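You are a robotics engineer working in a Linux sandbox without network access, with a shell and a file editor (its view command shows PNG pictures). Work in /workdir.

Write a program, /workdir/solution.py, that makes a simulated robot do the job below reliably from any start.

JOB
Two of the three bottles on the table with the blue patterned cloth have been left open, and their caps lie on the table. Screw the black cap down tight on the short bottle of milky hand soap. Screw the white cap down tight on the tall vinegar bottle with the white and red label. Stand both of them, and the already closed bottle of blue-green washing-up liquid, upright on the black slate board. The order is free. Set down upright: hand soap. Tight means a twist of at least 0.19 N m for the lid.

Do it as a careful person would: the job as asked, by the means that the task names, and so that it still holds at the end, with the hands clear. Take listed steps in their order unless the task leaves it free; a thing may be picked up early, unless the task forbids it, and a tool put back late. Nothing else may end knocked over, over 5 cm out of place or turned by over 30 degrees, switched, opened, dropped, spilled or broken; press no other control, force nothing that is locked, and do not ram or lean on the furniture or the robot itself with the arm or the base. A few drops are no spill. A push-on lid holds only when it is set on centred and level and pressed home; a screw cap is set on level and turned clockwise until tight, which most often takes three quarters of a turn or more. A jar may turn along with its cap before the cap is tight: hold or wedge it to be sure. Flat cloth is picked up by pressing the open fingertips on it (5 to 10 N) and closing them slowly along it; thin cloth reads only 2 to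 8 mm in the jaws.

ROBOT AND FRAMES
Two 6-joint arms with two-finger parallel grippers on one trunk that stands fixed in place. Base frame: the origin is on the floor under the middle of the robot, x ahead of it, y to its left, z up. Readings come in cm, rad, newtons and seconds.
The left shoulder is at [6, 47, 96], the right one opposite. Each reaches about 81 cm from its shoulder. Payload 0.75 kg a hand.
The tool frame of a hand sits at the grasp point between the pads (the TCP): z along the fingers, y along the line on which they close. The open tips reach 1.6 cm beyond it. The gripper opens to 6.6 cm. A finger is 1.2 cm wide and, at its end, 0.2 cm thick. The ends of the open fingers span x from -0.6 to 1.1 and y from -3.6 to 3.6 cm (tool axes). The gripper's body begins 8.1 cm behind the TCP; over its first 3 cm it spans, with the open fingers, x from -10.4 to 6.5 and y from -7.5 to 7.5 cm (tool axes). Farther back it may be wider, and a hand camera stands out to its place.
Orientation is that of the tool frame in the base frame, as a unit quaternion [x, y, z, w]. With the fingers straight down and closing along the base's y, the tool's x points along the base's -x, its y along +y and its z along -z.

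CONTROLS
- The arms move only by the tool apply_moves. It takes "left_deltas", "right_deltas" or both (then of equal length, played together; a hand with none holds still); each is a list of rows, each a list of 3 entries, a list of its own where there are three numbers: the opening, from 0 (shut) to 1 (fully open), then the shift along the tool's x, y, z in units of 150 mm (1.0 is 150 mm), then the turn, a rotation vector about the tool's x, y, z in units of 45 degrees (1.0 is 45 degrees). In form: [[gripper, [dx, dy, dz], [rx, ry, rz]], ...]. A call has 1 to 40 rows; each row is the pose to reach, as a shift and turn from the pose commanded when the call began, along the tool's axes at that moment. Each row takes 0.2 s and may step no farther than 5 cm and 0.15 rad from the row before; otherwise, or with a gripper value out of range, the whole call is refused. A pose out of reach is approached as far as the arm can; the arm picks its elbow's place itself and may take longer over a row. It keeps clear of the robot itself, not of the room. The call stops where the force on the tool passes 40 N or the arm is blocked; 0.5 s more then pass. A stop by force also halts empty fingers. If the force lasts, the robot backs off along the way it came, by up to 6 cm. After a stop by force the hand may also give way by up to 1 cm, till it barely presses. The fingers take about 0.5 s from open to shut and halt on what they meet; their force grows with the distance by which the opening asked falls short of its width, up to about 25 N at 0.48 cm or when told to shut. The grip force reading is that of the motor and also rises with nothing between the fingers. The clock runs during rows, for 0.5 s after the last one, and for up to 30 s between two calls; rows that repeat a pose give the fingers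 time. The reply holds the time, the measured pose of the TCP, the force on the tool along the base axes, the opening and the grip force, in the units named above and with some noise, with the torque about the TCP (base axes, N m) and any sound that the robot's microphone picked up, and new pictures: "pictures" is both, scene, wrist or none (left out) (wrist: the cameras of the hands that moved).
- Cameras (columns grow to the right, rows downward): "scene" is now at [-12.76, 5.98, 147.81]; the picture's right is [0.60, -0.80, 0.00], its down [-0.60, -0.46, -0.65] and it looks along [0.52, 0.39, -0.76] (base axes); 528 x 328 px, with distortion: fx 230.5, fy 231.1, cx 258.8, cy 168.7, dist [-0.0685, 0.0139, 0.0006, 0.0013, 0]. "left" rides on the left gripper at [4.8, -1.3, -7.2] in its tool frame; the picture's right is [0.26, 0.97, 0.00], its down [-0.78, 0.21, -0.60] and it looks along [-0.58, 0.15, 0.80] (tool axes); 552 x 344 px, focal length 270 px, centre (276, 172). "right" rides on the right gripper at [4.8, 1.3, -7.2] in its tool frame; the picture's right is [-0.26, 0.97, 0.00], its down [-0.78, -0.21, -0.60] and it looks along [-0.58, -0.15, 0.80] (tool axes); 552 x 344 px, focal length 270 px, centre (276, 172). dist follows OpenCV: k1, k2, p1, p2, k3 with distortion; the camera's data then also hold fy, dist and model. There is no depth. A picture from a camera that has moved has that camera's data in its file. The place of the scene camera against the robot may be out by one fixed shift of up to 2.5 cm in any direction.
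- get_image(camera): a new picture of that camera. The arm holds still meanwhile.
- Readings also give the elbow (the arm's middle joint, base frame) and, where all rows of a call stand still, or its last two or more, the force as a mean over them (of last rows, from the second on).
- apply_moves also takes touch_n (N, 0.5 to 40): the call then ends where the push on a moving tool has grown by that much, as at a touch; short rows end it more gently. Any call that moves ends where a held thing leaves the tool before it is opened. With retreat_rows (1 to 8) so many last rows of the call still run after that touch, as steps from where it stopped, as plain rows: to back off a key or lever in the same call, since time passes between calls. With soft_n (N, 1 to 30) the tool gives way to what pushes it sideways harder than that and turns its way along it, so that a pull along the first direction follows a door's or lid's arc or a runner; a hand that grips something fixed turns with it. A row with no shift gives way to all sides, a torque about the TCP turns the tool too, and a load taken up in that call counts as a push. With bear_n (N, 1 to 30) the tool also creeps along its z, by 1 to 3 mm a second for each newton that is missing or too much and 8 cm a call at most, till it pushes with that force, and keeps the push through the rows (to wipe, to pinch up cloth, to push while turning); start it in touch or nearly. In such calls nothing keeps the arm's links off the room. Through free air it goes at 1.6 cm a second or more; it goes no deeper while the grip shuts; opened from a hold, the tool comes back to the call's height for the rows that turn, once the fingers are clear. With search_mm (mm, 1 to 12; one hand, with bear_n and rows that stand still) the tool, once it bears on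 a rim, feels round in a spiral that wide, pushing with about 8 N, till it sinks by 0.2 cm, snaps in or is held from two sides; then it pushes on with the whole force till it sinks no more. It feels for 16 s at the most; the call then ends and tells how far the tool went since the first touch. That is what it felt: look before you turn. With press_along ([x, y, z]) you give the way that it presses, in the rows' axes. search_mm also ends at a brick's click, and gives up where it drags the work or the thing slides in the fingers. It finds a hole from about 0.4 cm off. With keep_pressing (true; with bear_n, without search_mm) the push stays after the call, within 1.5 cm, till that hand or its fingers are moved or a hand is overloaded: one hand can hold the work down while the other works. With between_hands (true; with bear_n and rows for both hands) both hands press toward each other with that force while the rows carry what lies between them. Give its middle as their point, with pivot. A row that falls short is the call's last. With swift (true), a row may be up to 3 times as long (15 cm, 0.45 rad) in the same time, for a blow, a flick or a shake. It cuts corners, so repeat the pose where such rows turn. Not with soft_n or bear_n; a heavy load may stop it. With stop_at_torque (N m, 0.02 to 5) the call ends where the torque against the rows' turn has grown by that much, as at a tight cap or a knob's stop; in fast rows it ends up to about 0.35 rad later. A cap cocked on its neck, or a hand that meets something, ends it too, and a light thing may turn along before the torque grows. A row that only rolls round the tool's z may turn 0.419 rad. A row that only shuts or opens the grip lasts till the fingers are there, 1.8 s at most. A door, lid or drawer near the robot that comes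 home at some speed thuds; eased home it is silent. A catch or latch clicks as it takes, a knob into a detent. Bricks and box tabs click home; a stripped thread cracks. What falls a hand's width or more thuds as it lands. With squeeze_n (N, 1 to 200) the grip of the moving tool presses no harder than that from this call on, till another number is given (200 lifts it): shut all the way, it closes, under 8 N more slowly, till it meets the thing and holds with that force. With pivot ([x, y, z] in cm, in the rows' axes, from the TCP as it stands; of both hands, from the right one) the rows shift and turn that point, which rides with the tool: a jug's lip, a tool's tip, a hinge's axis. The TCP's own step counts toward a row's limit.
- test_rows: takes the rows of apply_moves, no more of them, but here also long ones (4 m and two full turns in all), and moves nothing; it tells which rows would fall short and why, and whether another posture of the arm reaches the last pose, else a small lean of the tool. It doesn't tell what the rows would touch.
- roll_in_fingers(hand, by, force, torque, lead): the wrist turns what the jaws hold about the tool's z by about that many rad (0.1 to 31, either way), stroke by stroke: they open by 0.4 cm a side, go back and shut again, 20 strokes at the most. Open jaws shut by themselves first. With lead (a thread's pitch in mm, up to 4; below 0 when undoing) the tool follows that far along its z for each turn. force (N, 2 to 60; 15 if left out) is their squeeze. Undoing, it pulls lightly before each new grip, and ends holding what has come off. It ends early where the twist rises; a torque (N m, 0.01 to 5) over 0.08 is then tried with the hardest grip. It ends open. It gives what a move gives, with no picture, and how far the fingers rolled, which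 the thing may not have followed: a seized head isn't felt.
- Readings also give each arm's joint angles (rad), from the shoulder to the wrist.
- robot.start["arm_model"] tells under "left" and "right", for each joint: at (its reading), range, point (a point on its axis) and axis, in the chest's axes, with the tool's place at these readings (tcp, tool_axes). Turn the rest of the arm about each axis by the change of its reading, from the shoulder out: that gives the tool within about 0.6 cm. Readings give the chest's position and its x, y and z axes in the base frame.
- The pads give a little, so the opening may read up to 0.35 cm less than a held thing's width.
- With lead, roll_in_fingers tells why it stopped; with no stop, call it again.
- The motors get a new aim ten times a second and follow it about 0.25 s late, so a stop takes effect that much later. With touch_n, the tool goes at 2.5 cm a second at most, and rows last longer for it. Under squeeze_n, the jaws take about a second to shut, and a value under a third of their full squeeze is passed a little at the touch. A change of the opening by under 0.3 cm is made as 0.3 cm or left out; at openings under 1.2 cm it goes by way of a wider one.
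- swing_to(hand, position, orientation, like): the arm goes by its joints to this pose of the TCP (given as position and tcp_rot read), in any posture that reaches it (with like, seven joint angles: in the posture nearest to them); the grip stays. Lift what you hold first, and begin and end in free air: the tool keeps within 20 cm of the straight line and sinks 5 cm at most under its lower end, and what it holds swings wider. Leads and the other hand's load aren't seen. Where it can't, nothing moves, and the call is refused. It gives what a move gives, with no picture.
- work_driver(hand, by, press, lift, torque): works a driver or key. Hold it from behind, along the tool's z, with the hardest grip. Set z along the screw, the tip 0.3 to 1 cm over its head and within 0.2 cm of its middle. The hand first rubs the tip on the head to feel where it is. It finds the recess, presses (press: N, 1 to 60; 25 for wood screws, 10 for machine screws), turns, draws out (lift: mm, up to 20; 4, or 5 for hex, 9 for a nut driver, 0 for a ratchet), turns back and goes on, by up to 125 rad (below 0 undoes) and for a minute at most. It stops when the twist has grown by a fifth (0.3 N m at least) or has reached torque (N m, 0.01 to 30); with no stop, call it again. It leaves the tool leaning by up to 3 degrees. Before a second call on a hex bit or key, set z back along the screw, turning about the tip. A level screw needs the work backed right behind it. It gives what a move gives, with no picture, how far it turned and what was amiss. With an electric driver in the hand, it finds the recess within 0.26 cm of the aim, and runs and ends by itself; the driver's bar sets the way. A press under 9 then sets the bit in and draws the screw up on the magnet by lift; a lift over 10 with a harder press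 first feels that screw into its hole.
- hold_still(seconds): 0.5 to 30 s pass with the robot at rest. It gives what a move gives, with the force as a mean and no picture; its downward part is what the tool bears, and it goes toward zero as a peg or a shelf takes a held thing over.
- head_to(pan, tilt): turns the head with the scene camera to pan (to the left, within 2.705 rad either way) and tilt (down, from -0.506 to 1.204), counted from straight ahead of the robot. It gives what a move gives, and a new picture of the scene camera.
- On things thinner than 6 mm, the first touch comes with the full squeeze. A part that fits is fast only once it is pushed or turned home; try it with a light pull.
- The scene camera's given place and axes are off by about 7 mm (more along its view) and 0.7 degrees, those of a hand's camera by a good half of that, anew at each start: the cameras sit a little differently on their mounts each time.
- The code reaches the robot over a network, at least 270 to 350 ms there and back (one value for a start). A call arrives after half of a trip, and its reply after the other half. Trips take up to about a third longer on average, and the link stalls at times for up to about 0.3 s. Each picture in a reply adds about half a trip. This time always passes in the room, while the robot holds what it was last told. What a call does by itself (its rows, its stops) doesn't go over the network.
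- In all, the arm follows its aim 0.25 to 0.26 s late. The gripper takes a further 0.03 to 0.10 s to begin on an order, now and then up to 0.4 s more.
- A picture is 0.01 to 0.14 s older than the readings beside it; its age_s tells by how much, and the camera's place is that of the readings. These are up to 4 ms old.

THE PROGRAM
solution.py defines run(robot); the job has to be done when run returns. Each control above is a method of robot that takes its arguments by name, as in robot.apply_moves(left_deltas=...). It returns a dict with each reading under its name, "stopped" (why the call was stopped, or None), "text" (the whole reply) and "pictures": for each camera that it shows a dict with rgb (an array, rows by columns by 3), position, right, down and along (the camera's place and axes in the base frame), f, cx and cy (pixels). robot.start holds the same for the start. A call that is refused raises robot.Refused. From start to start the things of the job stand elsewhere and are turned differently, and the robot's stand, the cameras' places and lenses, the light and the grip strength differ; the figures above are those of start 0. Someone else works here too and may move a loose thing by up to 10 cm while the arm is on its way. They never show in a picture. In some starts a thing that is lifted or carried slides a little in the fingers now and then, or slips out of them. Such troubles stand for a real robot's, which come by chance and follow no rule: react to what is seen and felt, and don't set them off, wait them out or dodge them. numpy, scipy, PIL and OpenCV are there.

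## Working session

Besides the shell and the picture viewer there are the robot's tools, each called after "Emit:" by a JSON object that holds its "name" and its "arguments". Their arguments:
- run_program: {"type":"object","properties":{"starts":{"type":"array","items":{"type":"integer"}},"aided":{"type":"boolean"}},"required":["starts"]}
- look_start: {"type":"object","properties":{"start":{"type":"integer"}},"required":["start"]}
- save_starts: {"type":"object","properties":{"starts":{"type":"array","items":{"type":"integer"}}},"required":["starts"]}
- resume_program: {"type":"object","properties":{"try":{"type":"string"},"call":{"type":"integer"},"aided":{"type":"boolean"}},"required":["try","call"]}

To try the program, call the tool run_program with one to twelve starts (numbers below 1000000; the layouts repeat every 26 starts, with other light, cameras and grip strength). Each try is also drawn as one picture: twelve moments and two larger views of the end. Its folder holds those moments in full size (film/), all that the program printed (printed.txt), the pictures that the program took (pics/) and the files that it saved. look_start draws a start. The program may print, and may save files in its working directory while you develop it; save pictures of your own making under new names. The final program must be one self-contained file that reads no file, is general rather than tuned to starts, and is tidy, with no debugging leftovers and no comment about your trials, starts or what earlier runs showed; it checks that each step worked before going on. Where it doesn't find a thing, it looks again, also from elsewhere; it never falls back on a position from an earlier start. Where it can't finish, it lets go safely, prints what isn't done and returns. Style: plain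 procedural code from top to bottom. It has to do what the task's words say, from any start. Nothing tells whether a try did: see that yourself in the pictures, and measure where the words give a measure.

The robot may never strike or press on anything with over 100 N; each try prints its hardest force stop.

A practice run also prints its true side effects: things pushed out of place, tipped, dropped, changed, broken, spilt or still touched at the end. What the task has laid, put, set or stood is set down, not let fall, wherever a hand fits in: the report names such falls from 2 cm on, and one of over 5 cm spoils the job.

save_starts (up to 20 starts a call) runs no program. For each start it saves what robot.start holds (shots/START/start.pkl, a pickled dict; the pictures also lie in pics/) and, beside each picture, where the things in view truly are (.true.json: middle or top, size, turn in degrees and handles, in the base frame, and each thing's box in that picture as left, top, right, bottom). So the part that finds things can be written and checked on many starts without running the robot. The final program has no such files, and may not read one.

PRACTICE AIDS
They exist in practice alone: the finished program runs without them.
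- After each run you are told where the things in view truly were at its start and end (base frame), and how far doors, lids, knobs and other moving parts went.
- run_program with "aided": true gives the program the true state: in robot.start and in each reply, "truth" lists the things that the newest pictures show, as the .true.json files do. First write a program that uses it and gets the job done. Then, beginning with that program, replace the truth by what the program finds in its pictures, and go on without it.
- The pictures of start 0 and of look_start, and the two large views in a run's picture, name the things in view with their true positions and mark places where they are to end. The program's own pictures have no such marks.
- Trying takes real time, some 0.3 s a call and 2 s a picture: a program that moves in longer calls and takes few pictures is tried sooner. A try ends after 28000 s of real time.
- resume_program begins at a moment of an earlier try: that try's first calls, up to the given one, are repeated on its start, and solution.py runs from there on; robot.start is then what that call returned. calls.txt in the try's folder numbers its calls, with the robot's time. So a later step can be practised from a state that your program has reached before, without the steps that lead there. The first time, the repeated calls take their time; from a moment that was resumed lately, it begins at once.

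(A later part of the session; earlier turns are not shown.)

View /workdir/pics/w.png

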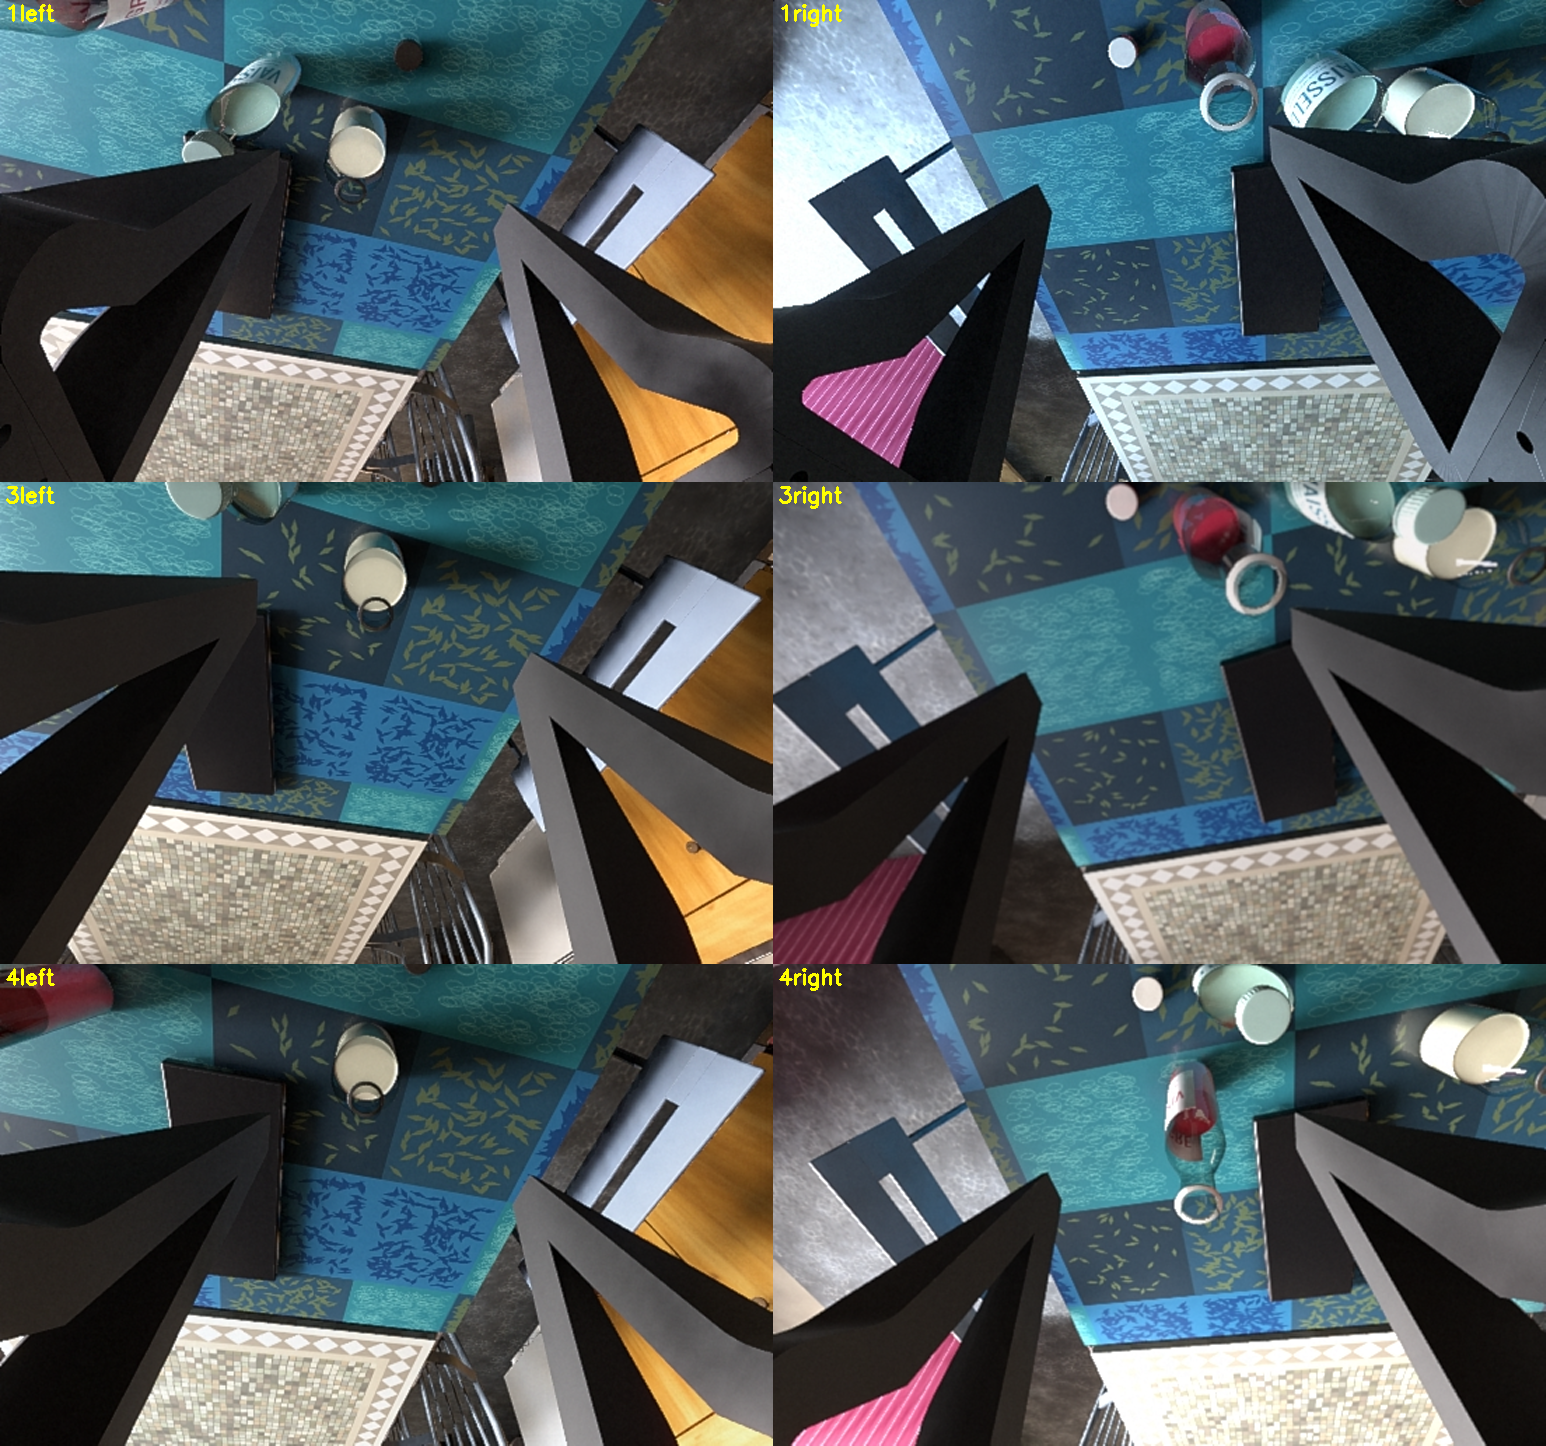

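View /workdir/pics/z.png

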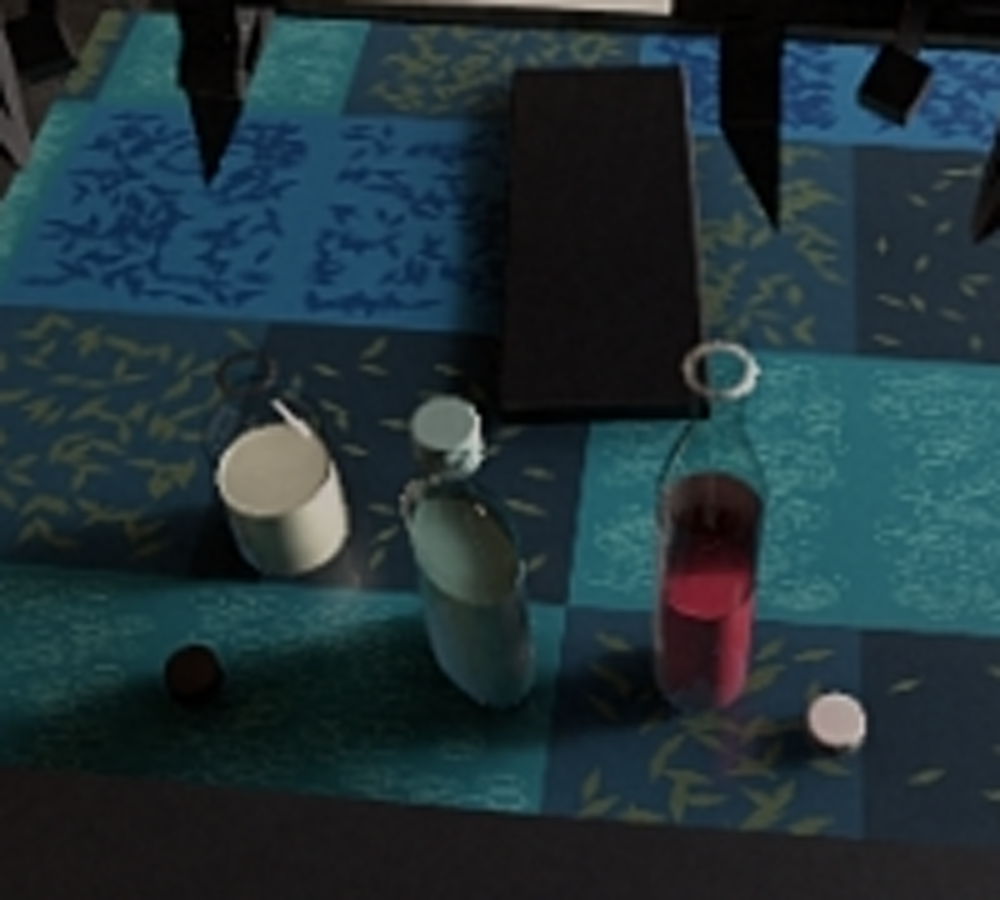

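```bash
mkdir -p /workdir/dev && cd /workdir/dev && cat > kin.py <<'E'
import numpy as np
from scipy.spatial.transform import Rotation as Rot

def rv(v): return Rot.from_rotvec(v).as_matrix()
def Rz(a): return rv([0,0,a])
def Ry(a): return rv([0,a,0])
def Rx(a): return rv([a,0,0])
def logR(R): return Rot.from_matrix(R).as_rotvec()

def fk_model(m, chest, q):
    R=np.eye(3); t=np.zeros(3)
    for i in range(7):
        a=np.array(m['axis'][i])
        if not a.any(): continue
        a=a/np.linalg.norm(a)
        Ri=rv(a*(q[i]-m['at'][i])); p=np.array(m['point'][i])
        t=t+R@(p-Ri@p); R=R@Ri
    return R@np.array(m['tcp'])+t+chest, R@np.array(m['tool_axes']).T

def tool_R(yaw,pitch,roll=0.0):
    # pitch: angle of the fingers below the horizontal
    return Rz(yaw)@Ry(np.pi/2+pitch)@Rz(roll)
SH={'left':np.array([6,47,96.]),'right':np.array([6,-47,96.])}
SG={'left':-1,'right':1}
L1,L2,L3,OFF=30.59,30.0,19.98,0.1974
def fk(hand,q):
    s=SG[hand]
    R1=Rz(s*q[0]); e=SH[hand]+R1@Ry(q[1]+OFF)@[0,0,L1]
    R3=R1@Ry(q[1]+q[3]); w=e+R3@[0,0,L2]
    R=R3@Rz(s*q[4])@Ry(q[5])@Rz(s*q[6])
    return w+R[:,2]*L3,R,e,w
if __name__=='__main__':
    import pickle
    for i in range(0,40,4):
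        s=pickle.load(open(f'../shots/{i}/start.pkl','rb'))
        for h in SH:
            m=s['arm_model'][h]
            q=np.array(m['at'])+np.array([0.3,0.2,0,-0.1,0.5,-0.7,0.9])
            p,R=fk_model(m,np.array(s['chest position']),q); p2,R2,_,_=fk(h,q)
            print(i,h,(p-p2).round(2),np.degrees(logR(R@R2.T)).round(2))
E
python3 kin.py
```

```text
0 left [-0.04  0.04  0.02] [0.02 0.   0.06]
0 right [-0.04 -0.02  0.01] [ 0.   -0.01 -0.07]
4 left [-0.03  0.05  0.03] [ 0.03 -0.    0.05]
4 right [-0.02 -0.02  0.03] [-0.05 -0.   -0.06]
8 left [-0.03  0.03  0.01] [0.02 0.   0.05]
8 right [-0.03 -0.02 -0.  ] [-0.   -0.01 -0.06]
12 left [-0.01  0.06  0.01] [ 0.05 -0.01  0.05]
12 right [-0.01 -0.03 -0.  ] [-0.04  0.   -0.06]
16 left [-0.02  0.05 -0.  ] [0.04 0.01 0.05]
16 right [-0.02 -0.04  0.01] [-0.04 -0.01 -0.04]
20 left [-0.04  0.04  0.01] [ 0.01 -0.01  0.06]
20 right [-0.01 -0.02  0.02] [-0.04  0.01 -0.06]
24 left [ 0.01  0.07 -0.02] [0.05 0.01 0.06]
24 right [ 0.01 -0.01  0.01] [-0.04 -0.01 -0.04]
28 left [-0.01  0.03  0.01] [0.03 0.01 0.04]
28 right [-0.01 -0.05  0.03] [-0.04 -0.01 -0.04]
32 left [-0.03  0.01  0.01] [0.   0.   0.07]
32 right [-0.01 -0.06  0.01] [-0.03  0.01 -0.05]
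36 left [-0.01  0.07  0.  ] [0.04 0.   0.06]
36 right [-0.03  0.    0.01] [-0.   -0.   -0.06]
```

```bash
cd /workdir/dev && cat >> kin.py <<'E'
E
python3 - <<'E'
s=open('/workdir/dev/kin.py').read()
s=s[:s.index("if __name__")]
s+='''
LO=np.array([-3.054,-1.815,0,0.035,-3.054,-1.832,-3.054]); HI=np.array([3.054,1.221,0,3.106,3.054,2.199,3.054])
def wrap(a): return (a+np.pi)%(2*np.pi)-np.pi
def ik(hand,p,R,margin=0.0):
    s=SG[hand]; w=np.asarray(p,float)-L3*R[:,2]-SH[hand]
    psi=np.arctan2(w[1],w[0]); d=np.hypot(w[0],w[1]); L=np.linalg.norm(w)
    if L>L1+L2-0.01: return []
    bend=np.arccos((L*L-L1*L1-L2*L2)/(2*L1*L2))
    up=np.arctan2(d,w[2])-np.arctan2(L2*np.sin(bend),L1+L2*np.cos(bend))
    M=(Rz(psi)@Ry(up+bend)).T@R
    b=np.arccos(np.clip(M[2,2],-1,1)); a=np.arctan2(M[1,2],M[0,2]); g=np.arctan2(M[2,1],-M[2,0])
    out=[]
    for A,B,G in ((a,b,g),(wrap(a+np.pi),-b,wrap(g+np.pi))):
        q=np.array([s*psi,up-OFF,0,bend+OFF,s*A,B,s*G])
        k=[0,1,3,4,5,6]
        if np.all(q[k]>LO[k]+margin) and np.all(q[k]<HI[k]-margin): out.append(q)
    return out
def pose(r,h): return np.array(r[h+'_position'],float), Rot.from_quat(r[h+'_tcp_rot']).as_matrix()
def rows_to(p0,R0,p1,R1,grip,step=3.0,astep=0.12,hold=1):
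    d=R0.T@(np.asarray(p1)-p0); w=logR(R0.T@R1)
    n=max(1,int(np.ceil(max(np.linalg.norm(d)/step,np.linalg.norm(w)/astep))))
    rows=[[grip,list(d*k/n/15),list(w*k/n/(np.pi/4))] for k in range(1,n+1)]
    return rows+[rows[-1]]*hold
'''
open('/workdir/dev/kin.py','w').write(s)
E
cat > probe1.py <<'E'
import pickle, time
LOG=[]
def run(robot):
    st={'r':robot.start}
    def rec(tag,r):
        st['r']=r; LOG.append((tag,r))
        return r
    def show(h):
        r=st['r']; print('   ',h,r[h+'_position'],r[h+'_tcp_rot'],r[h+'_joint angles'],r[h+'_wrist_force'],r[h+'_moment'],r['stopped'],r['time_s'])
    def go(h,p,R,pic=None,grip=1.0):
        p0,R0=pose(st['r'],h)
        r=robot.apply_moves(**{h+'_deltas':rows_to(p0,R0,p,R,grip)},**({'pictures':pic} if pic else {}))
        rec('go '+h,r); print('go',h,np.round(p,2)); show(h)
        p1,R1=pose(r,h); print('    err',(p1-p).round(2),np.degrees(logR(R1@R.T)).round(2))
    def swing(h,p,R,pick=0):
        qs=ik(h,p,R); print('ik',[q.round(2) for q in qs])
        try:
            r=robot.swing_to(hand=h,position=list(map(float,p)),orientation=list(Rot.from_matrix(R).as_quat()),like=list(qs[pick]))
        except robot.Refused as e:
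            print('refused',e); return
        rec('swing',r); show(h)
        p1,R1=pose(r,h); print('    err',(p1-p).round(2),np.degrees(logR(R1@R.T)).round(2))
    rec('start',robot.start)
    D=np.pi/2
    go('left',[30,30,112],tool_R(-0.5,D))
    go('right',[30,-35,112],tool_R(0.5,D))
    rec('head',robot.head_to(pan=0.0,tilt=0.9))
    print(st['r']['text'])
    for p,yaw,pit in [([30,-30,110],0.6,D),([30,-15,110],0.6,D),([30,-5,110],0.3,D),([40,-25,110],1.2,D+0.3),([45,-15,110],1.0,D+0.2),([32,-27,108],0.6,D+0.4)]:
        go('right',p,tool_R(yaw,pit),'wrist')
    go('right',[30,-40,112],tool_R(0.3,D))
    for p,yaw,pit in [([30,20,110],-0.6,D),([34,8,108],-0.6,D+0.2),([42,10,100],-0.8,D+0.1),([42,8,95],-0.8,D)]:
        go('left',p,tool_R(yaw,pit),'wrist')
    go('left',[42,20,105],tool_R(-0.8,D))
    swing('left',[42,20,105],tool_R(-1.2,0.15,np.pi))
    rec('im',robot.get_image(camera='left'))
    go('left',[39,17,92],tool_R(-1.3,0.15,np.pi),'both')
    go('left',[40.5,10,90],tool_R(-1.3,0.15,np.pi),'both')
    swing('right',[28,-30,108],tool_R(1.3,0.1,np.pi))
    go('right',[29,-26,103],tool_R(1.3,0.1,np.pi),'both')
    go('right',[30,-22,100],tool_R(1.3,0.1,np.pi),'both')
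    pickle.dump(LOG,open('log.pkl','wb'))
E
cat kin.py probe1.py > ../solution.py
```

```text
(no output)
```

Emit:
{"name": "run_program", "arguments": {"starts": [1], "aided": true}}

```text
start 1: the program crashed; ended at 36 s after 17 calls; force stops 1, the hardest at 40 N; side effects: none; picture: runs/004_start1/film.png
truly, at the start (base frame, cm): washing-up liquid bottle middle [38.5, -7.1, 84.8], turned -48.0 degrees; slate board middle [64.0, -10.0, 75.8], turned 0.0 degrees; hand soap bottle middle [42.0, 4.0, 82.8], turned 0.0 degrees; vinegar cleaner bottle middle [31.3, -17.6, 88.3], turned 119.0 degrees; lid middle [38.5, -7.1, 94.2], turned -48.0 degrees; lid middle [32.0, 7.0, 75.7], turned 0.0 degrees; lid middle [32.0, -27.0, 75.7], turned 0.0 degrees
truly, at the end (base frame, cm): washing-up liquid bottle middle [38.5, -7.1, 84.8], turned -48.0 degrees; slate board middle [64.0, -10.0, 75.8], turned 0.0 degrees; hand soap bottle middle [42.0, 4.0, 82.8], turned 0.0 degrees; vinegar cleaner bottle middle [31.3, -17.6, 88.3], turned 119.0 degrees; lid middle [38.5, -7.1, 94.2], turned -48.0 degrees; lid middle [32.0, 7.0, 75.7], turned 0.0 degrees; lid middle [32.0, -27.0, 75.7], turned 0.0 degrees
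35] [15.4, 12.4, 8.3] [-0.32, 0.25, 0.03] None 19.9
    err [ 0.37 -0.21 -0.31] [-0.36  0.41  0.21]
go right [ 30 -40 112]
    right [29.68, -39.87, 112.31] [-0.149, 0.989, 0.003, 0.002] [0.288, -0.351, 0.0, 1.719, 0.005, 1.772, -0.01] [10.7, 5.6, 9.3] [-0.27, 0.3, -0.07] None 22.1
    err [-0.32  0.13  0.31] [ 0.37 -0.18 -0.05]
go left [ 30  20 110]
    left [29.88, 20.16, 109.99] [0.297, 0.955, 0.003, -0.004] [0.845, 0.016, 0.0, 1.419, -0.002, 1.717, 0.241] [-8.9, 11.8, -7.7] [0.17, 0.26, -0.06] None 24.0
    err [-0.12  0.16 -0.01] [ 0.46  0.34 -0.17]
go left [ 34   8 108]
    left [33.99, 8.61, 108.22] [0.294, 0.951, 0.029, -0.087] [0.918, 0.695, 0.0, 0.442, 0.065, 2.18, 0.351] [-15.5, 20.8, -11.6] [-0.09, -0.17, 0.0] None 26.1
    err [-0.01  0.61  0.22] [-0.34 -0.9  -0.  ]
go left [ 42  10 100]
    left [41.79, 9.23, 100.21] [0.387, 0.921, 0.017, -0.046] [0.81, 0.737, 0.0, 0.637, 0.007, 1.866, 0.014] [5.4, -6.1, 6.8] [0.2, 0.22, 0.04] None 28.3
    err [-0.21 -0.77  0.21] [-0.25  0.1   0.27]
go left [42  8 95]
    left [42.07, 8.43, 92.71] [0.392, 0.92, 0.008, -0.016] [0.819, 0.689, 0.0, 0.97, -0.002, 1.518, 0.014] [20.9, -22.0, 2.5] [0.22, 0.2, -0.03] None 29.9
    err [ 0.07  0.43 -2.29] [ 1.56  1.33 -0.32]
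go left [ 42  20 105]
    left [41.82, 19.77, 105.22] [0.386, 0.922, -0.005, 0.005] [0.648, 0.312, 0.0, 1.176, 0.007, 1.642, -0.147] [16.8, -14.0, 6.1] [-0.11, -0.33, 0.05] None 32.4
    err [-0.18 -0.23  0.22] [-0.75 -0.3   0.4 ]
ik [array([0.29, 0.  , 0.  , 2.21, 1.87, 0.96, 0.88]), array([ 0.29,  0.  ,  0.  ,  2.21, -1.27, -0.96, -2.26])]
    left [42.09, 19.79, 103.65] [0.632, -0.432, 0.527, 0.37] [0.291, 0.037, 0.0, 2.208, 1.866, 0.962, 0.874] [14.2, -4.3, -4.3] [-0.05, -0.08, -0.22] None 35.6
    err [ 0.09 -0.21 -1.35] [ 0.93  1.11 -0.56]
Traceback (most recent call last):
  File "solution.py", line 91, in run
    go('left',[39,17,92],tool_R(-1.3,0.15,np.pi),'both')
    ~~^^^^^^^^^^^^^^^^^^^^^^^^^^^^^^^^^^^^^^^^^^^^^^^^^^
  File "solution.py", line 65, in go
    p0,R0=pose(st['r'],h)
          ~~~~^^^^^^^^^^^
  File "solution.py", line 49, in pose
    def pose(r,h): return np.array(r[h+'_position'],float), Rot.from_quat(r[h+'_tcp_rot']).as_matrix()
                                   ~^^^^^^^^^^^^^^^
KeyError: 'left_position'
```

```bash
cd /workdir/runs/004_start1; ls . pics film; head -c 4500 printed.txt; cat calls.txt | cut -c1-200
```

```text
.:
calls.txt
film
film.png
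pics
printed.txt
solution.py

film:
00_0s.png
01_5s.png
02_5s.png
03_7s.png
04_13s.png
05_13s.png
06_20s.png
07_20s.png
08_26s.png
09_32s.png
10_32s.png
11_36s.png

pics:
000_left.json
000_left.png
000_right.json
000_right.png
000_scene.json
000_scene.png
004_scene.json
004_scene.png
005_right.json
005_right.png
006_right.json
006_right.png
007_right.json
007_right.png
009_right.json
009_right.png
010_right.json
010_right.png
011_right.json
011_right.png
014_left.json
014_left.png
015_left.json
015_left.png
017_left.json
017_left.png
018_left.json
018_left.png
022_left.json
022_left.png
go left [ 30  30 112]
    left [30.01, 29.84, 111.68] [0.247, 0.969, -0.003, -0.005] [0.614, -0.192, 0.0, 1.593, 0.01, 1.751, 0.115] [11.2, -9.5, 9.7] [0.24, 0.22, 0.07] None 2.9
    err [ 0.01 -0.16 -0.32] [-0.19  0.64  0.05]
go right [ 30 -35 112]
    right [30.31, -35.0, 112.03] [-0.248, 0.969, 0.002, -0.004] [0.454, -0.269, 0.0, 1.656, 0.007, 1.763, -0.047] [11.3, 6.4, 9.0] [-0.01, 0.04, 0.01] None 5.2
    err [0.31 0.   0.03] [0.11 0.5  0.06]
time_s: 6.9
left_position: [29.97, 29.88, 111.67]
left_tcp_rot: [0.247, 0.969, -0.004, -0.006]
left_wrist_force: [9.7, -8.3, 6.6]
left_moment: [0.15, 0.06, 0.08]
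left_finger_gap: 6.6
left_grip_force: 0.0
left_joint angles: [0.613, -0.194, 0.0, 1.595, 0.01, 1.749, 0.115]
left_elbow: [6.08, 47.0, 126.6]
right_position: [30.29, -35.02, 112.01]
right_tcp_rot: [-0.248, 0.969, 0.002, -0.004]
right_wrist_force: [10.7, 6.5, 7.8]
right_moment: [-0.09, 0.07, -0.04]
right_finger_gap: 6.6
right_grip_force: 0.1
right_joint angles: [0.454, -0.271, 0.0, 1.656, 0.007, 1.763, -0.047]
right_elbow: [3.98, -48.0, 126.49]
chest position: [-0.01, -0.01, 96.0]
chest axes: [[1.0, 0.0, 0.0], [0.0, 1.0, 0.0], [0.0, 0.0, 1.0]]
head pan, tilt: [-0.002, 0.902]
go right [ 30 -30 110]
    right [29.55, -29.94, 110.52] [-0.293, 0.956, 0.004, 0.009] [0.625, -0.23, 0.0, 1.67, 0.002, 1.684, 0.03] [2.3, -0.6, 7.7] [-0.1, 0.37, 0.06] None 8.6
    err [-0.45  0.06  0.52] [ 0.74 -0.85 -0.3 ]
go right [ 30 -15 110]
    right [30.01, -15.28, 109.6] [-0.297, 0.955, -0.005, -0.003] [0.925, 0.152, 0.0, 1.258, -0.005, 1.744, 0.321] [-10.4, -15.4, -11.9] [0.27, -0.25, 0.01] None 10.8
    err [ 0.01 -0.28 -0.4 ] [-0.65  0.16  0.17]
go right [ 30  -5 110]
    right [30.07, -4.93, 109.86] [-0.15, 0.989, 0.0, -0.002] [1.049, 0.552, 0.0, 0.628, 0.003, 1.965, 0.749] [-14.2, -26.3, -17.2] [0.26, -0.31, -0.04] None 12.9
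    err [ 0.07  0.07 -0.14] [-0.03  0.23  0.06]
go right [ 40 -25 110]
    right [40.52, -24.48, 108.71] [-0.556, 0.816, -0.083, -0.133] [0.651, 0.403, 0.0, 0.953, -0.171, 2.059, -0.607] [15.2, 11.6, 7.1] [0.32, -0.26, 0.08] None 15.7
    err [ 0.52  0.52 -1.29] [-0.52  0.97 -0.32]
go right [ 45 -15 110]
    right [42.29, -20.57, 110.28] [-0.526, 0.843, -0.068, -0.091] [0.679, 0.565, 0.0, 0.607, -0.136, 2.164, -0.503] [15.8, 14.2, 12.5] [-0.23, 0.14, -0.05] stopped in row 3 (right hand): the force on the tool passed its limit at 40 N (the readings are from after the stop); the commanded pose is now the measured one 17.6
    err [-2.71 -5.57  0.28] [-1.88 -0.19  6.74]
go right [ 32 -27 108]
    right [32.37, -27.21, 107.69] [-0.291, 0.935, -0.061, -0.194] [0.635, 0.171, 0.0, 1.353, 0.014, 2.03, 0.035] [15.4, 12.4, 8.3] [-0.32, 0.25, 0.03] None 19.9
    err [ 0.37 -0.21 -0.31] [-0.36  0.41  0.21]
go right [ 30 -40 112]
    right [29.68, -39.87, 112.31] [-0.149, 0.989, 0.003, 0.002] [0.288, -0.351, 0.0, 1.719, 0.005, 1.772, -0.01] [10.7, 5.6, 9.3] [-0.27, 0.3, -0.07] None 22.1
    err [-0.32  0.13  0.31] [ 0.37 -0.18 -0.05]
go left [ 30  20 110]
    left [29.88, 20.16, 109.99] [0.297, 0.955, 0.003, -0.004] [0.845, 0.016, 0.0, 1.419, -0.002, 1.717, 0.241] [-8.9, 11.8, -7.7] [0.17, 0.26, -0.06] None 24.0
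    err [-0.12  0.16 -0.01] [ 0.46  0.34 -0.17]
go left [ 34   8 108]
    left [33.99, 8.61, 108.22] [0.294, 0.951, 0.029, -0.087] [0.918, 0.695, 0.0, 0.442, 0.065, 2.18, 0.351] [-15.5, 20.8, -11.6] [-0.09, -0.17, 0.0] None 26.1
    err [-0.01  0.61  0.22] [-0.34 -0.9  -0.  ]
go left [ 42  10 100]
    left [41.79, 9.23, 100.21] [0.387, 0.921, 0.017, -0.046] [0.81, 0.737, 0.0, 0.637, 0.007, 1.866, 0.014] [5.4, -6.1, 6.8] [0.2, 0.22, 0.04] None 28.3
    err [-0.21 -0.77  0.21] [-0.25  0.1   0.27]
go left [42  8 95]
    left [42.07, 8.43, 92.71] [0.392, 0.92, 0.008, -0.016] [0.819, 0.689, 0.0, 0.97, -0.002, 1.518, 0.014] [20.9, -22.0, 2.5] [0.22, 0.2, -0.03] None 29.9
    err [ 0.07  0.43 -2.29] [ 1.56  1.33 -0.32]
go left [ 42  20 105]
    left [41.82, 19.77, 105.22] [0.386, 0.922, -0.005, 0.005] [0.648, 0.312, 0.0, 1.176, 0.007, 1.642, -0.147] [16.8, -14.0, 6.1] [-0.11, -0.33, 0.05] None 32.4
    err [-0.18 -0.23  0.22] [-0.75 -0.3   0.4 ]
ik [array([0.29, 0.  , 0.  , 2.21, 1.87, 0.96, 0.88]), array([ 0.29,  0.  ,  0.  ,  2.21, -1.27, -0.96, -2.26])]
    left [42.09, 19.79, 103.65] [0.632, -0.432, 0.527, 0.37] [0.291, 0.037, 0.0, 2.208, 1.866, 0.962, 0.874] [14.2, -4.3, -4.3] [-0.05, -0.08, -0.22] None 35.6
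    err [ 0.09 -0.21 -1.35] [ 0.93  1.11 -0.56]
Traceback (most recent call last):
2 5.2 s apply_moves
3 6.9 s head_to
4 8.6 s apply_moves
5 10.8 s apply_moves
6 12.9 s apply_moves
7 15.7 s apply_moves
8 17.6 s apply_moves
9 19.9 s apply_moves
10 22.1 s apply_moves
11 24.0 s apply_moves
12 26.1 s apply_moves
13 28.3 s apply_moves
14 29.9 s apply_moves
15 32.4 s apply_moves
16 35.6 s swing_to
17 36.0 s get_image
```

```bash
cd /workdir/dev; cat > tile.py <<'E'
import sys, cv2, numpy as np
# tile.py out cols scale files...
out,cols,sc=sys.argv[1],int(sys.argv[2]),float(sys.argv[3])
ims=[]
for f in sys.argv[4:]:
    im=cv2.imread(f); im=cv2.resize(im,(int(552*sc),int(344*sc)),interpolation=cv2.INTER_CUBIC if sc>1 else cv2.INTER_AREA)
    cv2.putText(im,f.split('/')[-1][:-4],(5,15),0,0.5,(0,255,255),1); ims.append(im)
while len(ims)%cols: ims.append(np.zeros_like(ims[0]))
cv2.imwrite(out,np.vstack([np.hstack(ims[i:i+cols]) for i in range(0,len(ims),cols)]))
E
python3 tile.py ../pics/t.png 3 1 ../runs/004_start1/pics/{004_scene,006_right,007_right,009_right,011_right,015_left,017_left,018_left,022_left}.png
```

```text
(no output)
```

View /workdir/pics/t.png

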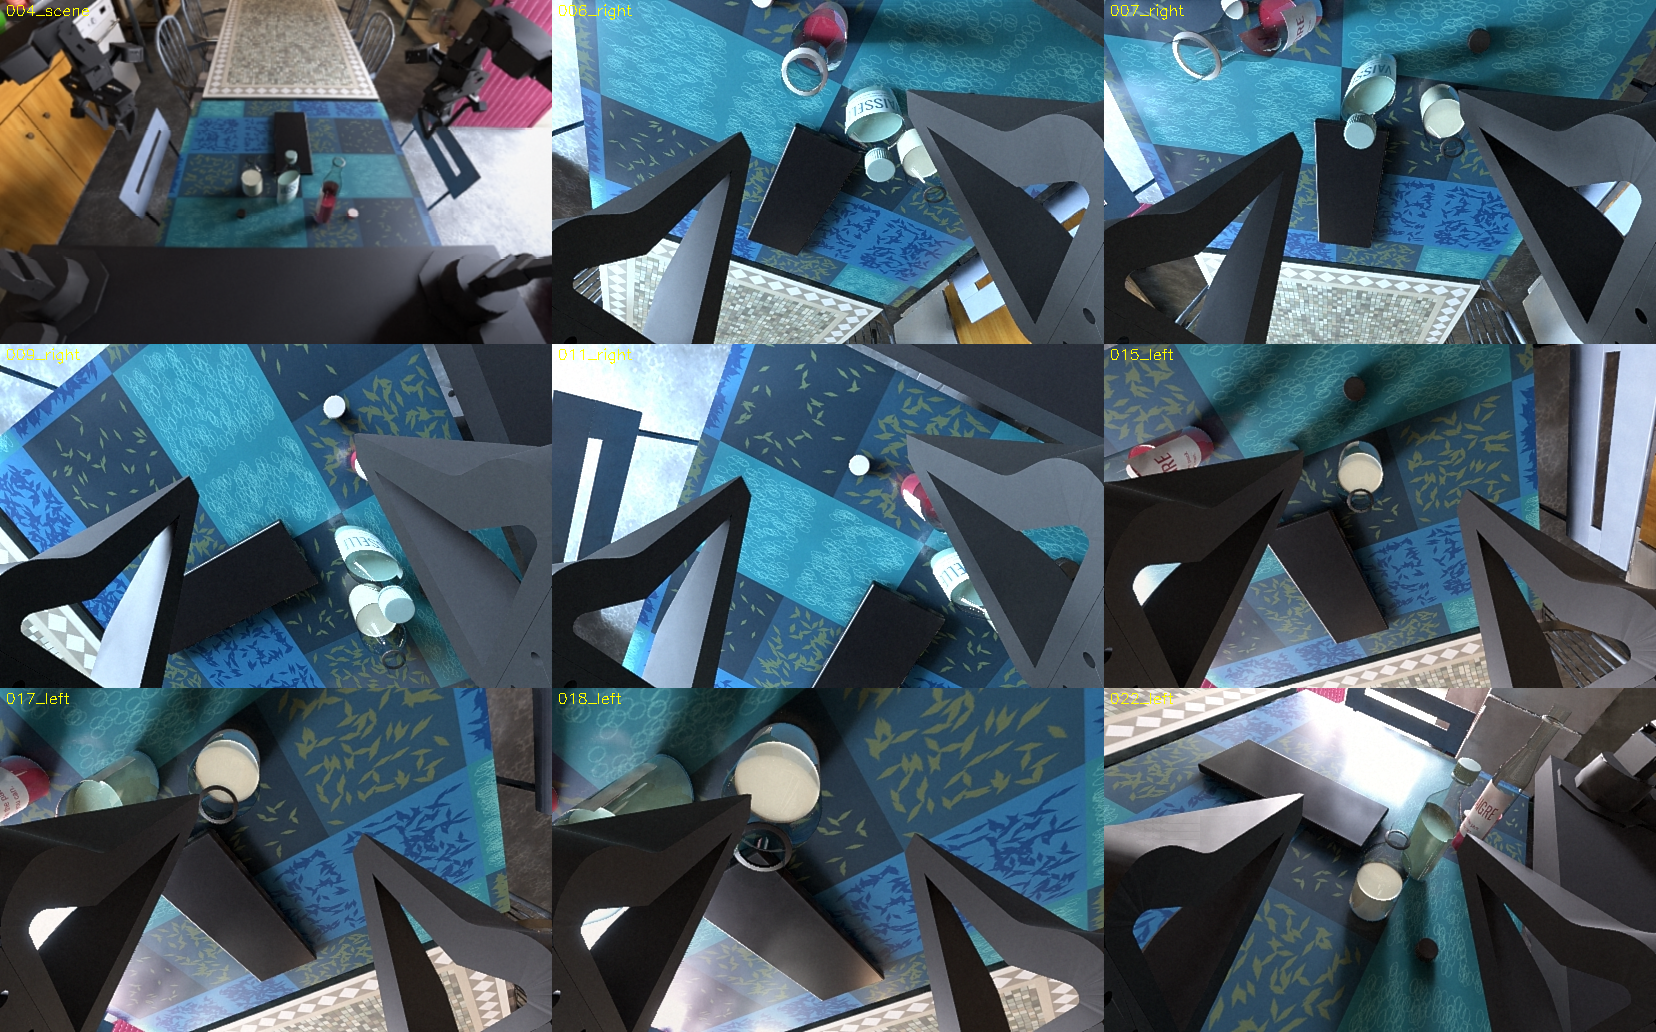

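```bash
cd /workdir/dev && cat > probelib.py <<'E'
import pickle, time, traceback
LOG=[]
st={}
D=np.pi/2
def rec(tag,r):
    if 'left_position' in r: st['r']=r
    LOG.append((tag,r))
    return r
def show(h):
    r=st['r']; print('   ',h,r[h+'_position'],r[h+'_joint angles'],'F',r[h+'_wrist_force'],'M',r[h+'_moment'],'gap',r[h+'_finger_gap'],r[h+'_grip_force'],r['stopped'],r['time_s'])
def go(h,p,R,pic=None,grip=1.0,step=3.0,**kw):
    p0,R0=pose(st['r'],h)
    r=st['robot'].apply_moves(**{h+'_deltas':rows_to(p0,R0,p,R,grip,step)},**({'pictures':pic} if pic else {}),**kw)
    rec('go '+h,r); p1,R1=pose(r,h); print('go',h,np.round(p,2),'err',(p1-p).round(2),np.degrees(logR(R1@R.T)).round(2)); show(h)
    return r
def swing(h,p,R,pick=0):
    qs=ik(h,p,R); print('ik',[q.round(2) for q in qs])
    try:
        r=st['robot'].swing_to(hand=h,position=list(map(float,p)),orientation=list(Rot.from_matrix(R).as_quat()),like=list(qs[pick]))
    except st['robot'].Refused as e:
        print('refused',e); return
    rec('swing',r); show(h)
    p1,R1=pose(r,h); print('    err',(p1-p).round(2),np.degrees(logR(R1@R.T)).round(2))
def run(robot):
    st['robot']=robot; rec('start',robot.start)
    try: main(robot)
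    except Exception: traceback.print_exc()
    pickle.dump(LOG,open('log.pkl','wb'))
E
cat > probe1.py <<'E'
def main(robot):
    go('left',[30,30,112],tool_R(-0.5,D))
    go('right',[30,-35,112],tool_R(0.5,D))
    rec('head',robot.head_to(pan=0.0,tilt=0.9))
    for p,yaw,pit in [([30,-30,110],0.6,D),([30,-15,110],0.6,D),([30,-8,110],0.3,D),([32,-27,108],0.6,D+0.4),([32,-30,100],0.6,D),([32,-30,90],0.6,D),([32,-30,100],0.6,D)]:
        go('right',p,tool_R(yaw,pit),'wrist')
    go('right',[30,-40,112],tool_R(0.3,D))
    for p,yaw,pit in [([30,20,110],-0.6,D),([34,10,108],-0.6,D+0.1),([42,10,100],-0.8,D+0.1),([36,14,100],-0.8,D)]:
        go('left',p,tool_R(yaw,pit),'wrist')
    go('left',[42,20,105],tool_R(-0.8,D))
    swing('left',[42,20,105],tool_R(-1.2,0.15,np.pi))
    rec('im',robot.get_image(camera='left'))
    go('left',[39,17,92],tool_R(-1.3,0.15,np.pi),'both')
    go('left',[40.5,10,90],tool_R(-1.3,0.15,np.pi),'both')
    go('left',[39,17,92],tool_R(-1.3,0.15,np.pi))
    go('left',[39,22,105],tool_R(-1.3,0.15,np.pi))
    swing('right',[36,-30,108],tool_R(1.6,0.1,np.pi))
    go('right',[32,-27,103],tool_R(1.6,0.1,np.pi),'both')
    go('right',[31.3,-22,100],tool_R(1.6,0.1,np.pi),'both')
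    go('right',[31.3,-27,103],tool_R(1.6,0.1,np.pi))
    go('right',[38.5,-22,100],tool_R(1.6,0.1,np.pi),'both')
E
cat kin.py probelib.py probe1.py > ../solution.py
```

```text
(no output)
```

Emit:
{"name": "run_program", "arguments": {"starts": [1], "aided": true}}

```text
start 1: the program ran to its end; ended at 56 s after 27 calls; force stops 0; side effects: none; picture: runs/005_start1/film.png
truly, at the start (base frame, cm): washing-up liquid bottle middle [38.5, -7.1, 84.8], turned -48.0 degrees; slate board middle [64.0, -10.0, 75.8], turned 0.0 degrees; hand soap bottle middle [42.0, 4.0, 82.8], turned 0.0 degrees; vinegar cleaner bottle middle [31.3, -17.6, 88.3], turned 119.0 degrees; lid middle [38.5, -7.1, 94.2], turned -48.0 degrees; lid middle [32.0, 7.0, 75.7], turned 0.0 degrees; lid middle [32.0, -27.0, 75.7], turned 0.0 degrees
truly, at the end (base frame, cm): washing-up liquid bottle middle [38.5, -7.1, 84.8], turned -48.0 degrees; slate board middle [64.0, -10.0, 75.8], turned 0.0 degrees; hand soap bottle middle [42.0, 4.0, 82.8], turned 0.0 degrees; vinegar cleaner bottle middle [31.3, -17.6, 88.3], turned 119.0 degrees; lid middle [38.5, -7.1, 94.2], turned -48.0 degrees; lid middle [32.0, -27.0, 75.7], turned 0.0 degrees; lid middle [32.0, 7.0, 75.7], turned 0.0 degrees
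err [-0.31  0.26 -0.59] [0.03 0.36 0.04]
    left [41.69, 20.26, 104.41] [0.642, 0.307, 0.0, 1.211, 0.003, 1.63, -0.159] F [-1.0, 0.3, -9.5] M [-0.1, -0.3, 0.06] gap 6.6 0.0 None 33.9
ik [array([0.29, 0.  , 0.  , 2.21, 1.87, 0.96, 0.88]), array([ 0.29,  0.  ,  0.  ,  2.21, -1.27, -0.96, -2.26])]
    left [42.13, 19.76, 103.62] [0.291, 0.04, 0.0, 2.204, 1.864, 0.967, 0.876] F [14.0, -4.5, -4.3] M [-0.06, -0.08, -0.3] gap 6.6 0.1 None 37.0
    err [ 0.13 -0.24 -1.38] [ 0.8   1.22 -0.77]
go left [39 17 92] err [ 0.37 -0.05  1.39] [-0.24 -0.94  1.14]
    left [39.37, 16.95, 93.39] [0.382, 0.33, 0.0, 2.309, 2.121, 1.138, 0.412] F [3.9, -0.5, 5.7] M [0.32, 0.08, 0.08] gap 6.6 0.1 None 39.6
go left [40.5 10.  90. ] err [-0.55  0.17 -0.44] [ 0.1   0.32 -0.34]
    left [39.95, 10.17, 89.56] [0.553, 0.515, 0.0, 2.145, 2.271, 1.084, 0.37] F [-9.4, 7.6, 7.0] M [-0.24, -0.11, -0.17] gap 6.6 0.0 None 41.7
go left [39 17 92] err [ 0.07 -0.31 -1.29] [ 0.51  1.11 -0.11]
    left [39.07, 16.69, 90.71] [0.384, 0.408, 0.0, 2.295, 2.114, 1.159, 0.393] F [11.0, -5.7, -10.8] M [0.32, 0.05, 0.22] gap 6.6 0.1 None 43.7
go left [ 39  22 105] err [-0.29  0.3  -0.32] [-0.2   0.84 -0.18]
    left [38.71, 22.3, 104.68] [0.202, -0.047, 0.0, 2.286, 1.751, 1.112, 0.909] F [-0.2, -2.3, -10.5] M [0.07, 0.01, 0.25] gap 6.6 0.0 None 46.0
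ik [array([-0.09, -0.02,  0.  ,  2.16,  1.42,  1.62,  0.99]), array([-0.09, -0.02,  0.  ,  2.16, -1.72, -1.62, -2.15])]
    right [35.82, -29.95, 107.92] [-0.091, -0.017, 0.0, 2.154, 1.412, 1.625, 0.984] F [2.1, -0.5, 6.3] M [0.01, 0.0, 0.33] gap 6.6 0.1 None 48.6
    err [-0.18  0.05 -0.08] [-0.34 -0.46  0.76]
go right [ 32 -27 103] err [ 0.23 -0.19 -0.1 ] [ 0.15  0.93 -0.29]
    right [32.23, -27.19, 102.9] [-0.002, -0.014, 0.0, 2.372, 1.484, 1.522, 0.799] F [5.5, -1.7, 4.8] M [0.15, 0.05, 0.36] gap 6.6 0.0 None 50.3
go right [ 31.3 -22.  100. ] err [0.12 0.15 0.25] [ 0.   -0.17 -0.4 ]
    right [31.42, -21.85, 100.25] [0.201, 0.056, 0.0, 2.407, 1.646, 1.381, 0.677] F [3.2, -1.5, 5.9] M [0.18, 0.08, 0.34] gap 6.6 0.1 None 52.3
go right [ 31.3 -27.  103. ] err [ 0.1   0.25 -1.14] [-0.25  1.58  0.08]
    right [31.4, -26.75, 101.86] [0.016, -0.005, 0.0, 2.405, 1.489, 1.506, 0.771] F [-1.0, 2.4, -9.1] M [-0.24, -0.06, -0.36] gap 6.6 0.0 None 54.1
go right [ 38.5 -22.  100. ] err [-0.5  -0.2   0.74] [-0.05 -1.    0.16]
    right [38.0, -22.2, 100.74] [0.15, 0.202, 0.0, 2.161, 1.587, 1.412, 0.763] F [-12.8, -4.4, 2.5] M [0.12, -0.02, 0.41] gap 6.6 0.1 None 55.8
```

```bash
cd /workdir/dev; ls ../runs/005_start1/pics/*.png | xargs -n1 basename | tr '\n' ' '; python3 - <<'E'
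import pickle
L=pickle.load(open('../runs/005_start1/log.pkl','rb'))
print(L[4][1].keys()); print(L[4][1]['truth']); print(L[4][1]['text'])
import cv2, numpy as np
ims=[r['pictures'][c]['rgb'][:,:,::-1] for t,r in L for c in r.get('pictures',{}) if c!='scene']
print(len(ims))
cv2.imwrite('../pics/t.png',cv2.resize(np.vstack([np.hstack([ims[-5],ims[-4]]),np.hstack([ims[-3],ims[-1]])]),None,fx=1.5,fy=1.5,interpolation=cv2.INTER_CUBIC))
E
```

```text
000_left.png 000_right.png 000_scene.png 004_scene.png 005_right.png 006_right.png 007_right.png 009_right.png 010_right.png 011_right.png 013_right.png 015_left.png 017_left.png 018_left.png 019_left.png 024_left.png 025_left.png 025_scene.png 026_left.png 026_scene.png 031_right.png 031_scene.png 032_right.png 032_scene.png 034_right.png 034_scene.png dict_keys(['stopped', 'text', 'time_s', 'left_position', 'left_tcp_rot', 'left_wrist_force', 'left_moment', 'left_finger_gap', 'left_grip_force', 'left_joint angles', 'left_elbow', 'right_position', 'right_tcp_rot', 'right_wrist_force', 'right_moment', 'right_finger_gap', 'right_grip_force', 'right_joint angles', 'right_elbow', "right joints allow a turn about the tool's z of", 'chest position', 'chest axes', 'head pan, tilt', 'truth', 'pictures'])
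[{'name': 'washing-up liquid bottle', 'centre': [38.5, -7.1, 84.8], 'size': [7.6, 4.5, 19.8], 'yaw': -48.0, 'tilt': 0, 'foot_top_z': [74.9, 94.7]}, {'name': 'slate board', 'centre': [64.0, -10.0, 75.8], 'size': [33.0, 13.0, 1.8], 'yaw': 0.0, 'tilt': 0, 'foot_top_z': [74.9, 76.7]}, {'name': 'hand soap bottle', 'centre': [42.0, 4.0, 82.8], 'size': [6.4, 6.4, 15.8], 'yaw': 0.0, 'tilt': 0, 'foot_top_z': [74.9, 90.7]}, {'name': 'vinegar cleaner bottle', 'centre': [31.3, -17.6, 88.3], 'size': [5.0, 5.0, 26.8], 'yaw': 119.0, 'tilt': 0, 'foot_top_z': [74.9, 101.7]}, {'name': 'lid', 'centre': [38.5, -7.1, 94.2], 'size': [3.0, 3.0, 1.6], 'yaw': -48.0, 'tilt': 0, 'foot_top_z': [93.4, 95.0]}, {'name': 'lid', 'centre': [32.0, -27.0, 75.7], 'size': [3.0, 3.0, 1.6], 'yaw': 0.0, 'tilt': 0, 'foot_top_z': [74.9, 76.5]}, {'name': 'lid', 'centre': [32.0, 7.0, 75.7], 'size': [3.0, 3.0, 1.6], 'yaw': 0.0, 'tilt': 0, 'foot_top_z': [74.9, 76.5]}]
time_s: 8.6
left_position: [29.96, 29.9, 111.66]
left_tcp_rot: [0.247, 0.969, -0.004, -0.006]
left_wrist_force: [8.2, -7.1, 6.7]
left_moment: [0.11, 0.07, 0.06]
left_finger_gap: 6.6
left_grip_force: 0.1
left_joint angles: [0.613, -0.194, 0.0, 1.597, 0.01, 1.749, 0.115]
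left_elbow: [5.99, 47.02, 126.59]
right_position: [29.55, -29.94, 110.52]
right_tcp_rot: [-0.293, 0.956, 0.004, 0.009]
right_wrist_force: [2.3, -0.6, 7.7]
right_moment: [-0.1, 0.37, 0.06]
right_finger_gap: 6.6
right_grip_force: 0.1
right_joint angles: [0.625, -0.23, 0.0, 1.67, 0.002, 1.684, 0.03]
right_elbow: [5.09, -47.62, 126.59]
right joints allow a turn about the tool's z of: [2.967, -2.967]
chest position: [-0.01, -0.01, 96.0]
chest axes: [[1.0, 0.0, 0.0], [0.0, 1.0, 0.0], [0.0, 0.0, 1.0]]
head pan, tilt: [-0.002, 0.902]
19
```

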